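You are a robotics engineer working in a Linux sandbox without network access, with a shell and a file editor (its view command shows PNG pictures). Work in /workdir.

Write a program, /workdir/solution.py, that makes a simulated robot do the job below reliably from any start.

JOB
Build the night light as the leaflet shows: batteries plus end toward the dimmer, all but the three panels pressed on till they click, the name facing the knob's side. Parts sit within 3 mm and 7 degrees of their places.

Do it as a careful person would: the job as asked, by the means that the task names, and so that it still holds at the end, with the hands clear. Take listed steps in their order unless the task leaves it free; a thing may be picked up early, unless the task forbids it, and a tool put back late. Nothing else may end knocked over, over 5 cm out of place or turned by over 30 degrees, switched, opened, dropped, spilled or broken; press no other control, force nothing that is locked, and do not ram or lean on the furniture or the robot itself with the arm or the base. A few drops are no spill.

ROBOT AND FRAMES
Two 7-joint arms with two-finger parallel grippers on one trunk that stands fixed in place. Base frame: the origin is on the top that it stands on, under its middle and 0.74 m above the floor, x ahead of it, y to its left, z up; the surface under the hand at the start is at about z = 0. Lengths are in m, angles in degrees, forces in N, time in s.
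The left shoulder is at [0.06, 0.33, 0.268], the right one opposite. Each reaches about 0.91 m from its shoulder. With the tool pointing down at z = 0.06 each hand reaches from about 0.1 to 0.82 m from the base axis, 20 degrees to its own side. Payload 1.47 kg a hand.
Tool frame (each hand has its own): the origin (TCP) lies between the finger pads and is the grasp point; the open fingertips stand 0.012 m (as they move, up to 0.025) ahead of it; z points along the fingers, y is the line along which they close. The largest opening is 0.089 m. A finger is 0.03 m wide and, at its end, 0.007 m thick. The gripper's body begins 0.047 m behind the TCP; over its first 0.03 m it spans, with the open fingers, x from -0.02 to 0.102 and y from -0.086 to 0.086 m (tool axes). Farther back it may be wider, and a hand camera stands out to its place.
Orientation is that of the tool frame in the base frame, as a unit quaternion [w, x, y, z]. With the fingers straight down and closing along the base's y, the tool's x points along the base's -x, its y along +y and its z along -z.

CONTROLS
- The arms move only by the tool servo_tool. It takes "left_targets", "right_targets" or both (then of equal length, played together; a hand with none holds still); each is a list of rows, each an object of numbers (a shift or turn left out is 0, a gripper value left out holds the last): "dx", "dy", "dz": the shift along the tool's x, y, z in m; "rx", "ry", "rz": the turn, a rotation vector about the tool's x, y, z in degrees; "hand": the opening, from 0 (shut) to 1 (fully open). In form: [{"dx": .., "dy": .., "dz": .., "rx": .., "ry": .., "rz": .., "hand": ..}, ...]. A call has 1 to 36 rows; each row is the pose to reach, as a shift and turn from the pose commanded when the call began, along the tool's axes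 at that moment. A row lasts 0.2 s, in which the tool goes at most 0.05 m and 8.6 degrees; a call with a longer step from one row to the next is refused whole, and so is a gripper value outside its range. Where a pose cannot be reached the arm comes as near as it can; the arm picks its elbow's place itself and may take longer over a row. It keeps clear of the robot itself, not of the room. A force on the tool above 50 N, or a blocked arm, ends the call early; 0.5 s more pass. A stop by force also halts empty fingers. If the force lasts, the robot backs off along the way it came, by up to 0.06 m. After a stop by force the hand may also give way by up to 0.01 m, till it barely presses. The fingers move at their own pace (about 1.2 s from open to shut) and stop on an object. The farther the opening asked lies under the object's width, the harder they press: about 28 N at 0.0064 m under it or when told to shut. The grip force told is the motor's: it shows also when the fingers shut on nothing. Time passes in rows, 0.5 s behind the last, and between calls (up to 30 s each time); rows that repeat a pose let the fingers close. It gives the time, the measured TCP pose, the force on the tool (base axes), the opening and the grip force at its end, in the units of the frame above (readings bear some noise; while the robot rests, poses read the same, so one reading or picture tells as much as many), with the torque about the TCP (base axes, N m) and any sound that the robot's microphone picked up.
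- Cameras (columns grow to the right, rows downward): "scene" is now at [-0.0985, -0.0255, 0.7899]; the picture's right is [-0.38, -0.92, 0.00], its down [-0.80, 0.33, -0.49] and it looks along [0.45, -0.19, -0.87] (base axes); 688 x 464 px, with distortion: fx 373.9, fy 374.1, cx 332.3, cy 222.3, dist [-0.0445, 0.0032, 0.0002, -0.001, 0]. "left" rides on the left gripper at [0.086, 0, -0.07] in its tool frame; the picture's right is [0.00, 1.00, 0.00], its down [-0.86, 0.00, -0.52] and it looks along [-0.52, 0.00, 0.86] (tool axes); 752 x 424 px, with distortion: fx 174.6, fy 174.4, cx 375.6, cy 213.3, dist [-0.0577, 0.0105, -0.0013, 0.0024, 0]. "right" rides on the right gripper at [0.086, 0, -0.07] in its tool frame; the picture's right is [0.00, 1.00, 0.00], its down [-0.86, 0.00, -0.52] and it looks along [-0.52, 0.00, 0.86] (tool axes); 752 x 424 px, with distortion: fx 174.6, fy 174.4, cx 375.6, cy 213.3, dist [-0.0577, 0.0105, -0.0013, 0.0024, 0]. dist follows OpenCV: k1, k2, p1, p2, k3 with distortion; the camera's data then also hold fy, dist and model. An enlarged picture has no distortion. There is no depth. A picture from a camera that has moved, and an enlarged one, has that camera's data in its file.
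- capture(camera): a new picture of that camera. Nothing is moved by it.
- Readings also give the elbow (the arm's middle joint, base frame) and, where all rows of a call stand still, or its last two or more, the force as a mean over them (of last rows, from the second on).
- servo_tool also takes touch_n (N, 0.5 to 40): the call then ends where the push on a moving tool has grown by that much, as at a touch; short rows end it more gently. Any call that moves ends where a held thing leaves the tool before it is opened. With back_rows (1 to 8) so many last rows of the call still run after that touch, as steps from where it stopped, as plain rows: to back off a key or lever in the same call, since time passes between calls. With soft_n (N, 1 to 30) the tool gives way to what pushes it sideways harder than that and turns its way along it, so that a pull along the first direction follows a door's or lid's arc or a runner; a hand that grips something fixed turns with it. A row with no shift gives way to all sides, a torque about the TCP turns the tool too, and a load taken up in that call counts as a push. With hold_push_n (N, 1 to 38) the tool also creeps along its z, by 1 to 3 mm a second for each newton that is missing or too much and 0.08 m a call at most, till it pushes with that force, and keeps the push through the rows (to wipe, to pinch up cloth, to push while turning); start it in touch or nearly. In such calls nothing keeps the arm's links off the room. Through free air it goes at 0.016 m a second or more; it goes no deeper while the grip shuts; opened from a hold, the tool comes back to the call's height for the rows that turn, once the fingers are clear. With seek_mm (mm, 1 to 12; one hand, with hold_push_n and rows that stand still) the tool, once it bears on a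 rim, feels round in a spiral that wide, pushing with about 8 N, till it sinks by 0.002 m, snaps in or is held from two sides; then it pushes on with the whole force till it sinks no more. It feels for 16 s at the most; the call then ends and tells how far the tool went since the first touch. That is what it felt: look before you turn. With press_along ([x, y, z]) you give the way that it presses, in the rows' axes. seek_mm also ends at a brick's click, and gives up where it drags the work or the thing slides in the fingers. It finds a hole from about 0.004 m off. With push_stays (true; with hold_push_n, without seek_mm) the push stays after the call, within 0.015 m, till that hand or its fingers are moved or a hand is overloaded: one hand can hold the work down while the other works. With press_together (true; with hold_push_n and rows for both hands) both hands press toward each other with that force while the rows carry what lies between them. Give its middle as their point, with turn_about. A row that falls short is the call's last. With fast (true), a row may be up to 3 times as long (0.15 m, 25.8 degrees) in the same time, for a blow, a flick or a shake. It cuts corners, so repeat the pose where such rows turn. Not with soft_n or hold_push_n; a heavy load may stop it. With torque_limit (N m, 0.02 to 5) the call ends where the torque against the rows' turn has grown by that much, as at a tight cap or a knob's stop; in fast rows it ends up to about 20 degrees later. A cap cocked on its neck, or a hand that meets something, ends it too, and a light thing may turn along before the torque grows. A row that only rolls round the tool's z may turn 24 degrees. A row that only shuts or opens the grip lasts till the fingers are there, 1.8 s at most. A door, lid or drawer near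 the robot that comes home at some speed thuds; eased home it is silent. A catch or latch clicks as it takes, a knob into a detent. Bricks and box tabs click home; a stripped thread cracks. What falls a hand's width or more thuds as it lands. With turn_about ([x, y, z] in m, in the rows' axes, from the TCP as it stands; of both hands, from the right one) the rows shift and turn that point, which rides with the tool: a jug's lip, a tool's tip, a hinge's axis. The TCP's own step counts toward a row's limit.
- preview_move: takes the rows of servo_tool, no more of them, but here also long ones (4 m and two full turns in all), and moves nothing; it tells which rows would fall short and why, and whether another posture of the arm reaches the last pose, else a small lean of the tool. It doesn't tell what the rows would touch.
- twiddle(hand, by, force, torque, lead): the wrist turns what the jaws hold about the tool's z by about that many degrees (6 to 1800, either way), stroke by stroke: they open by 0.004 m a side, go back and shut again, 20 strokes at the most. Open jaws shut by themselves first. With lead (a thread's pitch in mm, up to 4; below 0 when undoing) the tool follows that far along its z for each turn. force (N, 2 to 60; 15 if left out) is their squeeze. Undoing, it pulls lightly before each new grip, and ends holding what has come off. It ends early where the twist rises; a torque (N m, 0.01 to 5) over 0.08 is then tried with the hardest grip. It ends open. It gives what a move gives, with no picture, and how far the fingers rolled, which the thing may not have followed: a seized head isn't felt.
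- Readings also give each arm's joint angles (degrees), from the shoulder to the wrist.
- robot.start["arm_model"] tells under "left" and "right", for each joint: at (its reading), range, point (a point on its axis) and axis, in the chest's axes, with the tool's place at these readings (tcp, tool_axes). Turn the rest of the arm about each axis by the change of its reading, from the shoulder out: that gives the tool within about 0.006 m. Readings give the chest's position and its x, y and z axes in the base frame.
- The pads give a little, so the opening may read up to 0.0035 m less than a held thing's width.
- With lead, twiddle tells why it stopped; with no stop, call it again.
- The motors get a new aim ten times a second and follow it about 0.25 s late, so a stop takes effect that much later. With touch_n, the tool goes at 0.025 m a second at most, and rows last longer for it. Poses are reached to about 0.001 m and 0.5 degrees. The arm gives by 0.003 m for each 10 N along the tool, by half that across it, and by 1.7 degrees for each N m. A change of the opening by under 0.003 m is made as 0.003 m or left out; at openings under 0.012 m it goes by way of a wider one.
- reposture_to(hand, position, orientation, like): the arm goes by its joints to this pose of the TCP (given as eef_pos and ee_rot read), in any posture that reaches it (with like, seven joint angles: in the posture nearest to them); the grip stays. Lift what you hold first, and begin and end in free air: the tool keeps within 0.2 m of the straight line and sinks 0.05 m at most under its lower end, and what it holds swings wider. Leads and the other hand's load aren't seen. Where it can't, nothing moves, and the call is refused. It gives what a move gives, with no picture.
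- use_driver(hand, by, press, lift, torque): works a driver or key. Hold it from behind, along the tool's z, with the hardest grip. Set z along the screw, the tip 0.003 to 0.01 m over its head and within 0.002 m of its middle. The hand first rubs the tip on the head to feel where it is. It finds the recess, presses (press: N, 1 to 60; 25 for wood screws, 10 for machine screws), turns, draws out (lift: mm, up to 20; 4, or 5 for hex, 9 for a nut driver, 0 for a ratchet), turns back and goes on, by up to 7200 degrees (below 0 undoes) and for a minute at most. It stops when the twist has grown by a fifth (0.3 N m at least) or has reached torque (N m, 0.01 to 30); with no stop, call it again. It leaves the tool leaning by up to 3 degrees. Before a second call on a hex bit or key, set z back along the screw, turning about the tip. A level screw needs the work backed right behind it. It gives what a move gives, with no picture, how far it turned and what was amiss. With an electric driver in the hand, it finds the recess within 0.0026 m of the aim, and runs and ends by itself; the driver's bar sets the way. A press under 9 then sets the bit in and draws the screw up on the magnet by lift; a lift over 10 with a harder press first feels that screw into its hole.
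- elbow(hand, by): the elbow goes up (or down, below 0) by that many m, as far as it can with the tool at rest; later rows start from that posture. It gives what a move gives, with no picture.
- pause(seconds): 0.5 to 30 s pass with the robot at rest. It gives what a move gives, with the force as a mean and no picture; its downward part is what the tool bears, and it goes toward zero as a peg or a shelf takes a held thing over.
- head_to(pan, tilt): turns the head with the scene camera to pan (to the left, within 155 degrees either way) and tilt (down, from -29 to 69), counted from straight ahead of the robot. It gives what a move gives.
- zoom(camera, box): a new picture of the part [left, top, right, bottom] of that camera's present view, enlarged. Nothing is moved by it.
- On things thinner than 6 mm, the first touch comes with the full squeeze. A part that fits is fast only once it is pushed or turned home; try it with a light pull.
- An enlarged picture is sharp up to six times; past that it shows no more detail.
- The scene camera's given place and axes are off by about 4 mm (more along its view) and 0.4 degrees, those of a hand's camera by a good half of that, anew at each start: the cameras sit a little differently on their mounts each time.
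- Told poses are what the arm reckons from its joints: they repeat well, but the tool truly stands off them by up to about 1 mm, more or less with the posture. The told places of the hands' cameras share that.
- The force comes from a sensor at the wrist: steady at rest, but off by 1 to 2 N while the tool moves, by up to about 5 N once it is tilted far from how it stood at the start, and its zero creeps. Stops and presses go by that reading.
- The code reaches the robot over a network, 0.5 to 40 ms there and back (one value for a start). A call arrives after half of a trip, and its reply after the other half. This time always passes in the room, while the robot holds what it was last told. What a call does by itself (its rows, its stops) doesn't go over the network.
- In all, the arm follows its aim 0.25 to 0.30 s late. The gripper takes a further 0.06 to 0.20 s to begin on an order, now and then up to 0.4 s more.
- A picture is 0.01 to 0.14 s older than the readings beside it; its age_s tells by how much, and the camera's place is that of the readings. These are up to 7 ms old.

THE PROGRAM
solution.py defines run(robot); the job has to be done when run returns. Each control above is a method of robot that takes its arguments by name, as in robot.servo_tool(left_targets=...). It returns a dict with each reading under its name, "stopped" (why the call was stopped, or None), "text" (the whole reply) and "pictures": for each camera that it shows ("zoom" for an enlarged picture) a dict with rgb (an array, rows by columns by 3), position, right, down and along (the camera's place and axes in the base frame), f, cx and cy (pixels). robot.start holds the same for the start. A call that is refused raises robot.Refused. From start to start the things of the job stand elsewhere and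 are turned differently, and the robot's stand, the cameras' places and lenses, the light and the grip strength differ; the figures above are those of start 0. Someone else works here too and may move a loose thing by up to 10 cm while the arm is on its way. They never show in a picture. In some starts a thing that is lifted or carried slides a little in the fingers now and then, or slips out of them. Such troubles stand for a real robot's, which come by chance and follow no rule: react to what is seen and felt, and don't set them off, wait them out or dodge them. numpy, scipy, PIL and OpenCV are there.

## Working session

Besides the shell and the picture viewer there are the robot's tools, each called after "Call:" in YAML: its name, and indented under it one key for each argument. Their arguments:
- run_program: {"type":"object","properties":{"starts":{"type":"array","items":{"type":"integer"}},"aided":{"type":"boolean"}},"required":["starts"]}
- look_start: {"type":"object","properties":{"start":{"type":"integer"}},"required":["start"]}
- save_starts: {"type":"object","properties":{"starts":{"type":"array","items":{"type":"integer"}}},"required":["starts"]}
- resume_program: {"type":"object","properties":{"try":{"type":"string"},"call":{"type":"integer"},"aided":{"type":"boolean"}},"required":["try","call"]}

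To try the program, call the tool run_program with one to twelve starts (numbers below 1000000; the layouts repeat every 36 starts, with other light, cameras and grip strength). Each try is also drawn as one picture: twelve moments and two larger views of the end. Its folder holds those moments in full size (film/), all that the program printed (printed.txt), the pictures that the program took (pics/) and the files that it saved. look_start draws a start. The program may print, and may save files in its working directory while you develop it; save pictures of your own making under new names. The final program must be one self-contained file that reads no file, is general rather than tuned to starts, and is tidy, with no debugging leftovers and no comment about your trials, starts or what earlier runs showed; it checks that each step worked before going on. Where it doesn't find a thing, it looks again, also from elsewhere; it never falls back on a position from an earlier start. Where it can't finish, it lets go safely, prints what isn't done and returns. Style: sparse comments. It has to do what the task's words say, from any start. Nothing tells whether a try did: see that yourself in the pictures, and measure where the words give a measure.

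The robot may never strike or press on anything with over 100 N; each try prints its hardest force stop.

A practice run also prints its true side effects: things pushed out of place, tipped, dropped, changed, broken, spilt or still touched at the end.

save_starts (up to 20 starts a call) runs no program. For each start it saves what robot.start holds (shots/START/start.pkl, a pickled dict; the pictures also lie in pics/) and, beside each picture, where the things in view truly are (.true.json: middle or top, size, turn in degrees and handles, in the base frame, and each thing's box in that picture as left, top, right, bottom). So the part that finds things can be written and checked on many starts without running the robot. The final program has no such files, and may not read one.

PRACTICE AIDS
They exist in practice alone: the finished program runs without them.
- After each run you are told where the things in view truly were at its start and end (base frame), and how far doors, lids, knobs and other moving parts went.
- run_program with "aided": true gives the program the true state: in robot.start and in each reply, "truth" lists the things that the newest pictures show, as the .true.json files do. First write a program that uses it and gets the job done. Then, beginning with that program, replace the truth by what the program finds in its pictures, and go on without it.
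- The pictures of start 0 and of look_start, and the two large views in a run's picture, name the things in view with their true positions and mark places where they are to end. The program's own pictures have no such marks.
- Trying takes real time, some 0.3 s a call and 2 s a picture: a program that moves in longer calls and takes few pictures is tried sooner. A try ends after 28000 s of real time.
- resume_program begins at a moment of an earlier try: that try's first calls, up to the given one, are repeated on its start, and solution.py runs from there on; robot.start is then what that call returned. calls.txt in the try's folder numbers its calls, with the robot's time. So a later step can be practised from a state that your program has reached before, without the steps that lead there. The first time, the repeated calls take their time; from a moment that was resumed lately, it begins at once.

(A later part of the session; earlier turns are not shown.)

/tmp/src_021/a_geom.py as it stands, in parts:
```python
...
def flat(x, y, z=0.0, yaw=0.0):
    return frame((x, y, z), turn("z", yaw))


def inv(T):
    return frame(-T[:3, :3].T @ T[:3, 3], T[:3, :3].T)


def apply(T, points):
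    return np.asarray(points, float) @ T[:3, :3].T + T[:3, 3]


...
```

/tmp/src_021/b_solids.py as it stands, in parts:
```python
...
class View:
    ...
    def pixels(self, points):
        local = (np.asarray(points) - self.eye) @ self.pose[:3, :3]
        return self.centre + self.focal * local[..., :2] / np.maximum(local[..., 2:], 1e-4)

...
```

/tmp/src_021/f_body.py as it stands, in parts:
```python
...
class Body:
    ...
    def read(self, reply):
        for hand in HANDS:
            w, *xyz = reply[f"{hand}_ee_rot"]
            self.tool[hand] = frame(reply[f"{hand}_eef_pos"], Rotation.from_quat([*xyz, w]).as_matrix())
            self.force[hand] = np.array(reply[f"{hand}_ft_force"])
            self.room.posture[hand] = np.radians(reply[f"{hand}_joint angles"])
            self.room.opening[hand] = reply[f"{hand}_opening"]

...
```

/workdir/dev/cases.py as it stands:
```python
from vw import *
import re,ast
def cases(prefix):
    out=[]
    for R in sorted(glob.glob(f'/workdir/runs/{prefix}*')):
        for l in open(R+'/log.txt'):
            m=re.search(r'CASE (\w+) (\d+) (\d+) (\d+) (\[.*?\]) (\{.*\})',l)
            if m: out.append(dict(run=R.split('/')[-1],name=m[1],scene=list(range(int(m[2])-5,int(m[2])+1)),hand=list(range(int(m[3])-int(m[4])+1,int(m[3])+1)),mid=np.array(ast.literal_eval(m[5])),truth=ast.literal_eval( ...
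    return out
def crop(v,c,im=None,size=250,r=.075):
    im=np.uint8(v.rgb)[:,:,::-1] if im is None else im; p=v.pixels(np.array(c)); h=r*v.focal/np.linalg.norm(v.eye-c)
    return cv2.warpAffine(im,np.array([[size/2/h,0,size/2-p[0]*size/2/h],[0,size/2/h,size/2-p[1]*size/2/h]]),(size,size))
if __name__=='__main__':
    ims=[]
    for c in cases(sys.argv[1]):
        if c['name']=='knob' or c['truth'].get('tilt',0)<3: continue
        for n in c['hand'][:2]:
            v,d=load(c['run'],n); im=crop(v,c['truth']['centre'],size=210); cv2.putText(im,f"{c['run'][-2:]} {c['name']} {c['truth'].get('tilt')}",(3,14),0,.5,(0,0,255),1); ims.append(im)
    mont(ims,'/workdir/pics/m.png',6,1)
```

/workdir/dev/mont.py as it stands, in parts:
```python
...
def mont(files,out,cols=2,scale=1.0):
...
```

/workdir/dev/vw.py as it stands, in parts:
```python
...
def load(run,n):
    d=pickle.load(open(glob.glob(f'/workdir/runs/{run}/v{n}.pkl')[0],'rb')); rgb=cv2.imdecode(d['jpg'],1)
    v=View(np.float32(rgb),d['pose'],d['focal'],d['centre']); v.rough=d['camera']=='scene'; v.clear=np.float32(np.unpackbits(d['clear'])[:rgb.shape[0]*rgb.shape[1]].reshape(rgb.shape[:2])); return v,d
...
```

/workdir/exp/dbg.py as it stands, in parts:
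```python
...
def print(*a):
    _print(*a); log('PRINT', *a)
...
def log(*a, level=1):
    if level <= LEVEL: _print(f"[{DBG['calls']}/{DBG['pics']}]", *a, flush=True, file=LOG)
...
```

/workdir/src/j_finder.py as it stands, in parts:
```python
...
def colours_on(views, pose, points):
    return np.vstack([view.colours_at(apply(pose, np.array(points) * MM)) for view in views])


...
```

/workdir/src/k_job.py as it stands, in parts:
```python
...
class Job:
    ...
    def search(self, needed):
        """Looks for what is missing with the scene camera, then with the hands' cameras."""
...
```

View /workdir/pics/m.png

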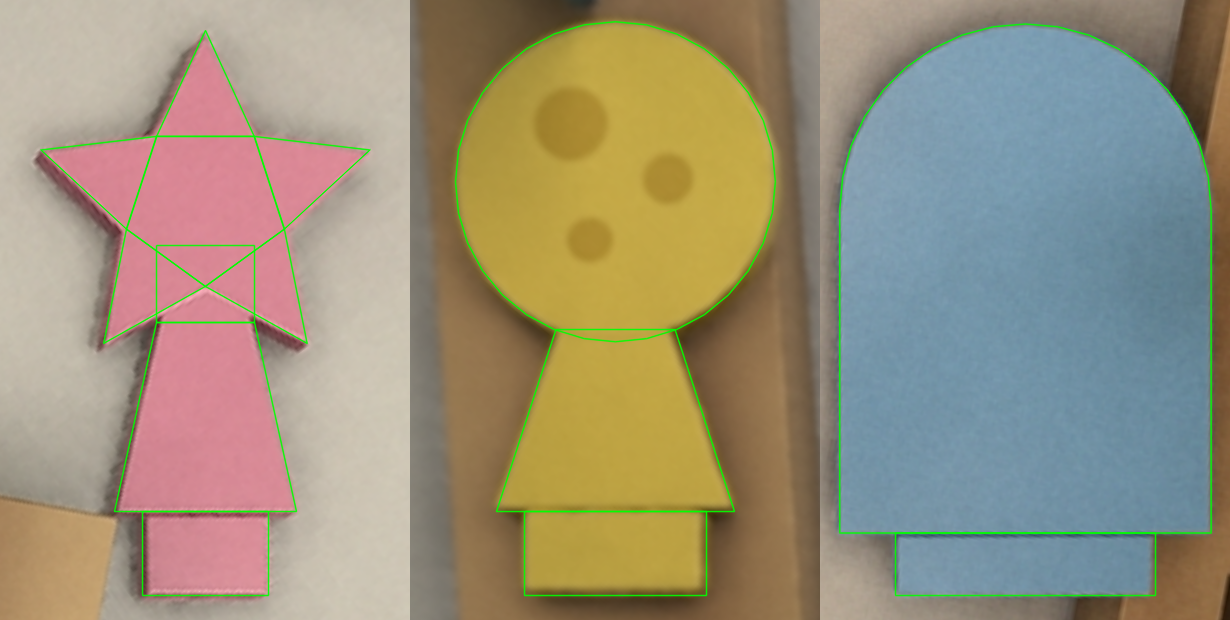

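```bash
cd /workdir/dev && cat > t_white.py <<'EOF'
from cases import *
import re
ims=[]
for run in ['021_start4','021_start7','021_start10','021_start13','021_start27','019_start0','019_start1','019_start2','019_start5']:
    L=open(f'/workdir/runs/{run}/log.txt').read(); n=int(re.search(r'\[\d+/(\d+)\]   spot strip',L)[1]); v,d=load(run,n)
    T=[t for t in d['truth'] if 'strip' in t['name']][0]; P=flat(*T['centre'][:2],0,T['yaw'])
    xs=np.linspace(-70,70,40); s=np.sign(apply(inv(P),v.eye)[1])
    f=lambda y,z:np.median(colours_on([v],P,[(x,y*s,z) for x in xs]),0).mean().round()
    print(run[4:],'top',f(4.8,13.2),'near',[f(y,0) for y in (9,13,25)],'far',[f(-y,13) for y in (9,13,25)])
    ims.append(crop(v,T['centre'],size=200,r=.09))
    v,d=load(run,int(re.search(r'\[\d+/(\d+)\]   stock strip',L)[1])); N=int(re.search(r'\[\d+/(\d+)\]   stock strip',L)[1])
    S=[load(run,k)[0] for k in range(N-5,N+1)]; v=min(S,key=lambda v:np.linalg.norm(v.pixels(np.array(T['centre']))-(344,230))); ims.append(crop(v,T['centre'],size=200,r=.09))
mont(ims,'/workdir/pics/m.png',6,1)
EOF
python3 t_white.py
```

```text
start4 top 227.0 near [np.float32(57.0), np.float32(136.0), np.float32(185.0)] far [np.float32(153.0), np.float32(170.0), np.float32(195.0)]
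start7 top 198.0 near [np.float32(51.0), np.float32(118.0), np.float32(159.0)] far [np.float32(130.0), np.float32(146.0), np.float32(166.0)]
start10 top 228.0 near [np.float32(92.0), np.float32(166.0), np.float32(189.0)] far [np.float32(152.0), np.float32(168.0), np.float32(195.0)]
start13 top 193.0 near [np.float32(86.0), np.float32(141.0), np.float32(163.0)] far [np.float32(123.0), np.float32(136.0), np.float32(160.0)]
start27 top 191.0 near [np.float32(91.0), np.float32(137.0), np.float32(159.0)] far [np.float32(107.0), np.float32(126.0), np.float32(151.0)]
start0 top 195.0 near [np.float32(79.0), np.float32(131.0), np.float32(161.0)] far [np.float32(131.0), np.float32(143.0), np.float32(161.0)]
start1 top 177.0 near [np.float32(113.0), np.float32(132.0), np.float32(155.0)] far [np.float32(94.0), np.float32(117.0), np.float32(146.0)]
start2 top 166.0 near [np.float32(109.0), np.float32(127.0), np.float32(146.0)] far [np.float32(72.0), np.float32(99.0), np.float32(142.0)]
start5 top 207.0 near [np.float32(64.0), np.float32(114.0), np.float32(159.0)] far [np.float32(134.0), np.float32(157.0), np.float32(180.0)]
```

```bash
cd /workdir; ls; wc -l src/*.py exp/*.py dev/*.py
```

```text
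dev
exp
pics
runs
shots
solution.py
src
start0
    82 src/a_geom.py
   267 src/b_solids.py
   121 src/c_arms.py
   148 src/d_parts.py
   258 src/e_room.py
   102 src/f_body.py
   148 src/g_search.py
    80 src/h_eyes.py
   145 src/i_plans.py
   233 src/j_finder.py
   381 src/k_job.py
    29 exp/c1.py
    12 exp/c2.py
    65 exp/common.py
    41 exp/dbg.py
    33 exp/drop.py
    27 exp/e1.py
    25 exp/e2.py
    16 exp/e3.py
    28 exp/e4.py
    30 exp/e5.py
    29 exp/e6.py
    21 exp/mode_collect.py
     7 exp/mode_panels.py
    34 exp/prev.py
    12 exp/probe.py
    16 dev/brief.py
     3 dev/build.py
    33 dev/cal.py
    13 dev/cal2.py
    40 dev/cal3.py
    25 dev/cal4.py
    18 dev/cal5.py
    19 dev/cases.py
    17 dev/env.py
    30 dev/feas.py
    19 dev/feas2.py
    15 dev/lay.py
    76 dev/lib0.py
    22 dev/m_base.py
    46 dev/m_rest.py
    52 dev/meas.py
    62 dev/mock.py
    29 dev/mock2.py
    14 dev/mont.py
    15 dev/ortho.py
    31 dev/ov.py
    31 dev/plotlay.py
     5 dev/show.py
     6 dev/sub.py
    14 dev/t1.py
    19 dev/t10.py
     8 dev/t11.py
    10 dev/t12.py
    11 dev/t13.py
    25 dev/t14.py
    21 dev/t15.py
     8 dev/t16.py
     7 dev/t2.py
     8 dev/t3.py
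    11 dev/t4.py
    13 dev/t5.py
    15 dev/t6.py
    17 dev/t7.py
     7 dev/t8.py
    21 dev/t9.py
    12 dev/t_face.py
    11 dev/t_ik.py
    16 dev/t_tumble.py
    13 dev/t_white.py
    25 dev/vw.py
  3303 total
```

```bash
cd /workdir; cat src/a_geom.py src/b_solids.py src/c_arms.py
```

```text
"""Builds the night light: batteries, light strip, cover, knob and three panels."""
import contextlib
import copy
import functools
import itertools
from collections import namedtuple

import cv2
import numpy as np
from scipy.sparse.csgraph import shortest_path
from scipy.spatial.transform import Rotation

MM = 0.001


# ---------------------------------------------------------------- frames

def unit(v):
    return v / np.maximum(np.linalg.norm(v, axis=-1, keepdims=True), 1e-12)


def dots(a, b):
    return np.sum(a * b, -1)


def ramp(x, zero, one):
    return np.clip((x - zero) / (one - zero), 0, 1)


def frame(xyz=(0, 0, 0), rotation=None):
    T = np.eye(4)
    T[:3, 3] = xyz
    if rotation is not None:
        T[:3, :3] = rotation
    return T


def turn(axis, degrees):
    vector = np.eye(3)["xyz".index(axis)] * degrees
    return Rotation.from_rotvec(vector, degrees=True).as_matrix()


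def flat(x, y, z=0.0, yaw=0.0):
    return frame((x, y, z), turn("z", yaw))


def inv(T):
    return frame(-T[:3, :3].T @ T[:3, 3], T[:3, :3].T)


def apply(T, points):
    return np.asarray(points, float) @ T[:3, :3].T + T[:3, 3]


def twist(v):
    return frame(v[:3], Rotation.from_rotvec(v[3:]).as_matrix())


def untwist(T):
    return np.r_[T[:3, 3], Rotation.from_matrix(T[:3, :3]).as_rotvec()]


def yaw_of(T):
    return float(np.degrees(np.arctan2(T[1, 0], T[0, 0])))


def wrap(degrees):
    return (degrees + 180.0) % 360.0 - 180.0


def raised(T, height):
    return frame((0, 0, height)) @ T


def gap_between(A, B):
    d = untwist(inv(A) @ B)
    return float(np.linalg.norm(d[:3])), float(np.degrees(np.linalg.norm(d[3:])))


def lean_of(T):
    """Degrees between the z axis and the vertical, up or down."""
    return float(np.degrees(np.arccos(min(abs(T[2, 2]), 1.0))))


# ---------------------------------------------------------------- shapes

COLOURS = {
    "table": (185, 185, 185), "black": (55, 55, 55), "brass": (190, 145, 45),
    "steel": (170, 170, 170), "print": (205, 205, 205), "wood": (178, 142, 96),
    "hole": (60, 48, 34), "white": (220, 220, 220), "led": (220, 180, 65),
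    "cell": (45, 80, 168), "pink": (190, 110, 135), "yellow": (178, 157, 50),
    "sky": (100, 152, 200), "skip": (0, 0, 0),
}
# Hue in degrees, how far it may stray, and the least saturation.
HUES = {"wood": (30, 11, 0.3), "led": (45, 11, 0.33), "yellow": (52, 8, 0.45), "pink": (342, 18, 0.25),
        "sky": (204, 9, 0.3), "cell": (221, 10, 0.5)}
KINDS = list(COLOURS)
KIND = {name: i for i, name in enumerate(KINDS)}
DARK_KINDS = ("black", "hole")


def contrast_table():
    """The RGB weights that best tell each kind from each other kind; zero where none do."""
    table = np.zeros((len(KINDS), len(KINDS), 3))
    for a, b in itertools.permutations(KINDS, 2):
        step = np.subtract(COLOURS[a], COLOURS[b], dtype=float)
        dark = (a in DARK_KINDS) + (b in DARK_KINDS)
        if dark == 0:
            step -= 0.9 * step.mean()
        if dark < 2 and "skip" not in (a, b) and np.linalg.norm(step) > 30:
            table[KIND[a], KIND[b]] = unit(step)
    return table


CONTRAST = contrast_table()


class Solid:
    """A convex prism, given in mm by its anticlockwise outline and its two heights."""

    def __init__(self, kind, outline, z0, z1, place=np.eye(4), pitch=2.5, edges=True):
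        self.kind = KIND[kind]
        outline = np.asarray(outline, float) * MM
        count = len(outline)
        low = apply(place, np.c_[outline, np.full(count, z0 * MM)])
        high = apply(place, np.c_[outline, np.full(count, z1 * MM)])
        up = place[:3, 2]
        sides = unit(np.cross(np.roll(low, -1, 0) - low, up))
        self.corners = np.vstack([low, high])
        self.normals = np.vstack([sides, -up, up])
        self.offsets = np.r_[np.sum(sides * low, 1), -up @ low[0], up @ high[0]]
        samples = [np.zeros((0, 12))]
        for i in range(count if edges else 0):
            j = (i + 1) % count
            for a, b, n1, n2 in ((low[i], low[j], sides[i], -up), (high[i], high[j], sides[i], up),
                                 (low[i], high[i], sides[i], sides[i - 1])):
                length = np.linalg.norm(b - a)
                if length > 0.6 * MM:
                    n = max(1, int(length / (pitch * MM) + 0.37))
                    points = a + np.outer((np.arange(n) + 0.5) / n, b - a)
                    samples.append(np.c_[points, np.tile(np.r_[unit(b - a), n1, n2], (n, 1))])
        self.samples = np.vstack(samples)

    def depth(self, eye, rays):
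        slope = rays @ self.normals.T
        t = (self.offsets - self.normals @ eye) / np.where(np.abs(slope) < 1e-12, 1e-12, slope)
        enter = np.where(slope < 0, t, -np.inf).max(1)
        leave = np.where(slope < 0, np.inf, t).min(1)
        return np.where((enter < leave) & (enter > 0), enter, np.inf)

    def moved(self, pose, edges=True):
        solid, spin = copy.copy(self), pose[:3, :3].T
        solid.corners, solid.normals = apply(pose, self.corners), self.normals @ spin
        solid.offsets = self.offsets + solid.normals @ pose[:3, 3]
        samples = self.samples[:None if edges else 0]
        solid.samples = (samples.reshape(-1, 4, 3) @ spin).reshape(-1, 12) + np.r_[pose[:3, 3], np.zeros(9)]
        return solid


def rectangle(x0, x1, y0, y1):
    return [(x0, y0), (x1, y0), (x1, y1), (x0, y1)]


def circle(x, y, radius, count=24, start=0.0, sweep=360.0):
    angles = np.radians(start + np.linspace(0, sweep, count, endpoint=sweep < 360))
    return np.c_[x + radius * np.cos(angles), y + radius * np.sin(angles)]


def block(kind, x, y, length, width, z0, z1, **options):
    outline = rectangle(x - length / 2, x + length / 2, y - width / 2, y + width / 2)
    return Solid(kind, outline, z0, z1, **options)


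def post(kind, x, y, radius, z0, z1, count=24, **options):
    return Solid(kind, circle(x, y, radius, count), z0, z1, **options)


def first_hit(eye, rays, groups):
    """Kind and depth of what each ray meets first; groups hold (solids, pose)."""
    depth = np.full(len(rays), np.inf)
    kind = np.full(len(rays), KIND["table"])
    for solids, pose in groups:
        local_eye, local_rays = apply(inv(pose), eye), rays @ pose[:3, :3]
        for solid in solids:
            d = solid.depth(local_eye, local_rays)
            nearer = d < depth
            depth[nearer], kind[nearer] = d[nearer], solid.kind
    return kind, depth


# ---------------------------------------------------------------- fitting shapes to pictures

class View:
    """An undistorted picture with its camera's pose (x right, y down, z ahead)."""

    def __init__(self, rgb, pose, focal, centre):
        self.rgb, self.pose, self.focal, self.centre = rgb, pose, focal, np.asarray(centre, float)
        self.smooth = cv2.GaussianBlur(rgb, (0, 0), 0.7)
        self.clear, self.rough = np.ones(rgb.shape[:2], np.float32), False

    @property
    def eye(self):
        return self.pose[:3, 3]

    def pixels(self, points):
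        local = (np.asarray(points) - self.eye) @ self.pose[:3, :3]
        return self.centre + self.focal * local[..., :2] / np.maximum(local[..., 2:], 1e-4)

    def rays(self, pixels):
        xy = (np.asarray(pixels, float) - self.centre) / self.focal
        return unit(np.concatenate([xy, np.ones_like(xy[..., :1])], -1) @ self.pose[:3, :3].T)

    def sample(self, pixels, image):
        u, v = np.atleast_2d(*np.moveaxis(np.clip(pixels, -9, 9999).astype(np.float32), -1, 0))
        return cv2.remap(image, u, v, cv2.INTER_LINEAR).reshape(pixels.shape[:-1] + image.shape[2:])

    def shows(self, pixels):
        return self.sample(pixels, self.clear) > 0.99

    def hide_balls(self, balls):
        height, width = self.clear.shape
        rays = self.rays(np.moveaxis(np.mgrid[2:width:4, 2:height:4], 0, -1))
        to = balls[:, :3] - self.eye
        tangent = np.sqrt(np.maximum(dots(to, to) - balls[:, 3] ** 2, 1e-6))
        free = np.all(rays @ to.T < tangent, -1).T.astype(np.float32)
        self.clear *= cv2.resize(free, (width, height), interpolation=cv2.INTER_NEAREST)

    def hide_solids(self, solids, pose):
        for solid in solids:
            pixels = np.clip(self.pixels(apply(pose, solid.corners)), -2e4, 2e4)
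            cv2.fillConvexPoly(self.clear, cv2.convexHull(pixels.round().astype(np.int32)), 0)

    def colours_at(self, points):
        pixels = self.pixels(points)
        return self.sample(pixels, self.smooth)[self.shows(pixels)]

    def likeness(self):
        """How much each pixel looks like each coloured kind, taking the brighter dull pixels for grey."""
        usable = self.smooth[::4, ::4][self.clear[::4, ::4] > 0]
        dull = usable[(usable.min(1) > 0.73 * usable.max(1)) & (usable.min(1) > 80)]
        grey = np.median(dull[dull.sum(1) >= np.median(dull.sum(1))], 0) if len(dull) > 200 else 170.0
        hue, colour, light = cv2.split(cv2.cvtColor(np.float32(self.smooth / grey), cv2.COLOR_RGB2HSV))
        maps = {"black": ramp(light, 0.6, 0.4) * ramp(colour, 0.55, 0.35)}
        for kind, (middle, half, least) in HUES.items():
            maps[kind] = ramp(np.abs(wrap(hue - middle)), half + 5, half) * ramp(colour, least - 0.1, least)
            maps[kind] *= ramp(light, 0.12, 0.22)
        return maps


def outline_in(view, solids, pose, others=()):
    """The points of the solids' outlines that this view should show as edges."""
    samples = np.vstack([s.samples for s in solids])
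    owner = np.repeat(np.arange(len(solids)), [len(s.samples) for s in solids])
    sight = samples[:, :3] - apply(inv(pose), view.eye)
    keep = np.sum(sight * samples[:, 6:9], 1) * np.sum(sight * samples[:, 9:], 1) < 0
    keep &= view.shows(view.pixels(apply(pose, samples[:, :3])))
    index = np.flatnonzero(keep)
    if not len(index):
        return None
    samples, sight = samples[index], sight[index]
    out = unit(np.cross(samples[:, 3:6], sight))
    out *= np.sign(np.sum(out * (samples[:, 6:9] + samples[:, 9:]), 1))[:, None]
    points, out = apply(pose, samples[:, :3]), out @ pose[:3, :3].T
    offsets = np.array([-0.25, 0.25, -0.6, 1.2])[:, None, None] * MM
    rays = unit(points + offsets * out - view.eye).reshape(-1, 3)
    kind, depth = (a.reshape(4, -1) for a in first_hit(view.eye, rays, [(solids, pose), *others]))
    own = np.array([s.kind for s in solids])[owner[index]]
    distance = np.linalg.norm(sight, axis=1)
    weights = CONTRAST[own, kind[1]]
    keep = (kind[0] == own) & (kind[2] == own) & (kind[1] == kind[3]) & weights.any(1)
    keep &= depth[1] > distance - 1.5 * MM
    return dict(point=samples[keep, :3], tangent=samples[keep, 3:6], out=out[keep],
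                weights=weights[keep]) if keep.any() else None


def find_edges(view, outline, pose, reach):
    """Adds to an outline the planes through the eye in which its edges were found."""
    points = apply(pose, outline["point"])
    tangent = outline["tangent"] @ pose[:3, :3].T
    at = view.pixels(points)
    along = unit(view.pixels(points + MM * tangent) - at)
    across = along[:, ::-1] * (1, -1)
    scale = np.sum((view.pixels(points + MM * outline["out"]) - at) * across, 1) / MM
    across, scale = across * np.sign(scale)[:, None], np.abs(scale)
    span = np.maximum(reach * scale, 2.0)
    stride = max(0.5, np.median(span) / 24)
    half = max(2, int(round(min(0.5 * MM * np.median(scale), 2.0) / stride)))
    count = int(min(span.max(), 2 * np.median(span)) / stride) + half + 1
    steps = np.arange(-count, count + 1) * stride
    line = at[:, None] + steps[:, None] * across[:, None]
    side = np.clip(0.5 * MM * scale, 0.5, 2.5)[:, None, None] * along[:, None]
    profile = sum(view.sample(line + k * side, view.smooth) for k in (-1, 0, 1)) / 3
    signal = np.einsum("nkc,nc->nk", profile, outline["weights"])
    kernel = np.r_[np.ones(half), 0, -np.ones(half)][None] / half
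    response = cv2.filter2D(signal, -1, kernel, borderType=cv2.BORDER_REPLICATE)
    peak = (response >= np.roll(response, 1, 1)) & (response > np.roll(response, -1, 1))
    peak &= (np.abs(steps) <= span[:, None]) & (cv2.erode(np.uint8(view.shows(line)), np.ones((1, 2 * half + 1))) > 0)
    peak[:, :half] = peak[:, -half:] = False
    merit = np.minimum(response, 40) + 0.15 * response
    merit = np.where(peak, merit * (1 - 0.5 * (steps / span[:, None]) ** 2), -1)
    rows, best = np.arange(len(at)), np.clip(merit.argmax(1), 1, len(steps) - 2)
    before, top, after = (response[rows, best + k] for k in (-1, 0, 1))
    shift = 0.5 * (before - after) / np.minimum(before - 2 * top + after, -1e-6)
    found = at + (steps[best] + np.clip(shift, -1, 1) * stride)[:, None] * across
    plane = unit(np.cross(view.rays(found), view.rays(found + along))) @ view.pose[:3, :3]
    seen = (merit[rows, best] > 0) & (top > 8)
    return dict(outline, plane=plane, seen=seen, grain=np.maximum(0.12 * MM, 0.35 / scale))


def edge_errors(edges, pose_in_camera):
    """Misses of the edges in m, and how they change with the thing's pose."""
    local = edges["plane"] @ pose_in_camera[:3, :3]
    return dots(edges["plane"], apply(pose_in_camera, edges["point"])), np.c_[local, np.cross(edges["point"], local)]


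def robust_weights(edges, error, width):
    width = np.maximum(width, 4 * edges["grain"])
    return edges["seen"] * np.clip(1 - (error / width) ** 2, 0, 1) ** 2 / (3 * edges["grain"]) ** 2


def spread(mm, degrees):
    return np.r_[np.multiply(mm, MM), np.radians(degrees)]


Fit = namedtuple("Fit", "pose score count")


def fit_pose(views, solids, guess, freedom, reaches=(5, 3, 1.5, 0.8), others=()):
    """Moves the solids from guess, as far as freedom lets them, onto the views' edges."""
    pose, stiffness = guess, np.diag(1 / freedom ** 2)
    for reach in np.multiply(reaches, MM):
        found = []
        for view in views:
            outline = outline_in(view, solids, pose, others)
            if outline:
                found.append((view, find_edges(view, outline, pose, reach)))
        if not found:
            return Fit(pose, 0.0, 0)
        for width in reach * np.array([1.5, 1.0, 0.7, 0.5, 0.5]):
            H, g = stiffness.copy(), stiffness @ untwist(inv(guess) @ pose)
            for view, edges in found:
                error, J = edge_errors(edges, inv(view.pose) @ pose)
                weighted = J.T * robust_weights(edges, error, width)
                H, g = H + weighted @ J, g + weighted @ error
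            pose = pose @ twist(-np.linalg.solve(H, g))
    good = np.concatenate([edges["seen"] & (np.abs(edge_errors(edges, inv(view.pose) @ pose)[0])
                                            < np.maximum(0.45 * MM, 2.5 * edges["grain"])) for view, edges in found])
    return Fit(pose, good.mean(), int(good.sum()))


# ---------------------------------------------------------------- the arms' kinematics and bulk

HANDS = ("left", "right")
DOWN = np.diag([-1.0, 1.0, -1.0])
JOINT_REACH = np.array([0.5, 0.5, 0.35, 0.4, 0.25, 0.25, 0.1])


def pointing_down(xyz, yaw):
    """The tool pose whose camera looks toward yaw."""
    return frame(xyz, turn("z", yaw) @ DOWN)


def tip_lead(opening):
    """How far the fingertips stand ahead of the TCP."""
    return np.sqrt(0.055 ** 2 - (opening / 2 - 0.009) ** 2) - 0.0299


def chain(first, last=None, count=1):
    return np.linspace(first, first if last is None else last, count) * MM


def hand_balls(opening):
    """Balls (x, y, z, radius) in the tool frame that cover the hand behind its fingers."""
    half, back = opening / 2 / MM, (tip_lead(opening) - tip_lead(0.018)) / MM
    balls = [chain((86, 0, -72, 22)), chain((68, 0, -92, 12), (42, 0, -125, 12), 3),
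             chain((-45, 0, -105, 27)), chain((0, 0, -105, 40), (0, 0, -145, 46), 2)]
    for side in (-1, 1):
        balls += [chain((0, side * 27, -72, 28), (0, side * 24, -110, 34), 2),
                  chain((0, side * (half + 10), back - 26, 16), (0, side * (half + 27), back - 50, 16), 2),
                  chain((0, side * (half / 2 + 42), back / 2 - 80, 16))]
    return np.vstack(balls)


def finger_balls(opening):
    half, tip = opening / 2 / MM, tip_lead(opening) / MM
    pads = [(x, 3.5, z, 4 + z / 10) for x in (-10, 0, 10) for z in (4, 14, 26)] + [(0, 8, 17, 7), (0, 8, 28, 7)]
    return np.array([(x, side * (half + y), tip - z, radius) for x, y, z, radius in pads for side in (-1, 1)]) * MM


# By link, in mm from the shoulder of the upright left arm; the right arm is its mirror image.
ARM_BALLS = [
    (0, chain((0, 0, -245, 68), (0, 0, -140, 52), 3)),
    (1, chain((0, 15, -75, 54), (0, 40, 0, 54), 2)),
    (2, chain((0, -25, 0, 50))), (2, chain((0, -80, 0, 50), (0, -65, 110, 50), 3)),
    (2, chain((0, 0, 115, 50), (0, 0, 190, 50), 2)),
    (3, chain((10, -25, 245, 56))), (3, chain((52, -30, 293, 48), (52, 20, 293, 48), 2)),
    (4, chain((52, 72, 293, 48), (-20, 55, 380, 46), 3)),
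    (4, chain((-20, 0, 380, 48), (-25, 0, 480, 46), 3)),
    (5, chain((-25, 50, 525, 36))), (5, chain((-25, 75, 580, 34), (-25, 65, 636, 42), 2)),
    (6, chain((-25, -5, 636, 50))), (6, chain((-101, 0, 620, 46), (-101, 0, 700, 44), 2)),
]
MAST_BALLS = np.vstack([chain((-15, 0, 25, 52)), chain((50, 0, 100, 30), (-70, 0, 100, 36), 4),
                        chain((-25, 0, 140, 26), (-140, 0, 720, 26), 16), chain((-130, 0, 790, 80))])


def spun(axis, angles):
    """Rotation matrices about one axis, or one axis each, by angles in radians."""
    return Rotation.from_rotvec(axis * angles[:, None]).as_matrix()


class Arm:
    def __init__(self, model, chest):
        self.range = np.radians(model["range"])
        self.points, self.axes = np.add(model["point"], chest), unit(np.array(model["axis"]))
        upright = self.links(-np.radians([model["at"]]))[0]
        self.points = np.array([apply(T, p) for T, p in zip(upright, self.points)])
        self.axes = np.array([T[:3, :3] @ a for T, a in zip(upright, self.axes)])
        tool_axes = Rotation.from_matrix(np.transpose(model["tool_axes"])).as_matrix()
        self.tool = upright[7] @ frame(np.add(model["tcp"], chest), tool_axes)
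        self.shoulder = self.points[1]
        self.ball_link = np.concatenate([[link] * len(balls) for link, balls in ARM_BALLS])
        balls = np.vstack([balls for _, balls in ARM_BALLS])
        self.sense = np.sign(self.axes[0, 2])
        self.ball_centre, self.ball_radius = self.shoulder + balls[:, :3] * (1, -self.sense, 1), balls[:, 3]

    def links(self, q):
        """For postures q (n by 7, radians): how the eight links have moved from standing upright."""
        T = np.tile(np.eye(4), (len(q), 8, 1, 1))
        for i, (point, axis) in enumerate(zip(self.points, self.axes)):
            T[:, i + 1, :3, :3] = spun(axis, q[:, i])
            T[:, i + 1, :3, 3] = point - T[:, i + 1, :3, :3] @ point
            T[:, i + 1] = T[:, i] @ T[:, i + 1]
        return T

    def tool_at(self, q):
        return self.links(np.atleast_2d(q))[:, 7] @ self.tool

    def balls(self, q):
        T = self.links(np.atleast_2d(q))[:, self.ball_link]
        return np.einsum("nkij,kj->nki", T[..., :3, :3], self.ball_centre) + T[..., :3, 3]

    def postures(self, tool, rolls=np.radians(np.arange(-172, 173, 2.0))):
        """Every posture within the joints' ranges that has the tool there and its last joint at one of rolls."""
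        shoulder, elbow, wrist, flange = self.points[[1, 3, 4, 6]]
        moved = tool @ inv(self.tool)
        link6 = moved[:3, :3] @ spun(self.axes[6], -rolls)
        reach = apply(moved, flange) + link6 @ (wrist - flange) - shoulder
        upper, fore = elbow - shoulder, wrist - elbow
        lengths = np.linalg.norm(upper), np.linalg.norm(fore)
        cosine = (dots(reach, reach) - lengths[0] ** 2 - lengths[1] ** 2) / (2 * np.prod(lengths))
        bend = np.arccos(np.clip(cosine, -1, 1)) + np.arctan2(upper[0], upper[2]) - np.arctan2(fore[0], fore[2])
        link4 = spun(self.axes[3], bend)
        bent, line = unit(upper + link4 @ fore), unit(reach)
        swung = spun(unit(np.cross(bent, line)), np.arccos(np.clip(dots(bent, line), -1, 1)))
        a, b = swung @ link4 @ self.axes[4], link6 @ self.axes[5]
        fixed = dots(a, line) * dots(b, line)
        by_cos, by_sin = dots(a, b) - fixed, dots(np.cross(line, a), b)
        ratio = -fixed / np.maximum(np.hypot(by_cos, by_sin), 1e-9)
        real, sense, found = (np.abs(cosine) < 0.995) & (np.abs(ratio) <= 1), self.sense, []
        for side, lean in itertools.product((-1, 1), repeat=2):
            U = spun(line, np.arctan2(by_sin, by_cos) + side * np.arccos(np.clip(ratio, -1, 1))) @ swung
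            W = np.swapaxes(U @ link4, 1, 2) @ link6
            found.append(np.c_[sense * np.arctan2(lean * U[:, 1, 2], lean * U[:, 0, 2]),
                               lean * np.arccos(np.clip(U[:, 2, 2], -1, 1)),
                               sense * np.arctan2(lean * U[:, 2, 1], -lean * U[:, 2, 0]), bend,
                               sense * np.arctan2(-W[:, 0, 1], W[:, 1, 1]),
                               np.arctan2(-W[:, 2, 0], W[:, 2, 2]), rolls][real])
        q = np.vstack(found)
        return q[np.all((q > self.range[:, 0] + 0.03) & (q < self.range[:, 1] - 0.03), 1)]
```

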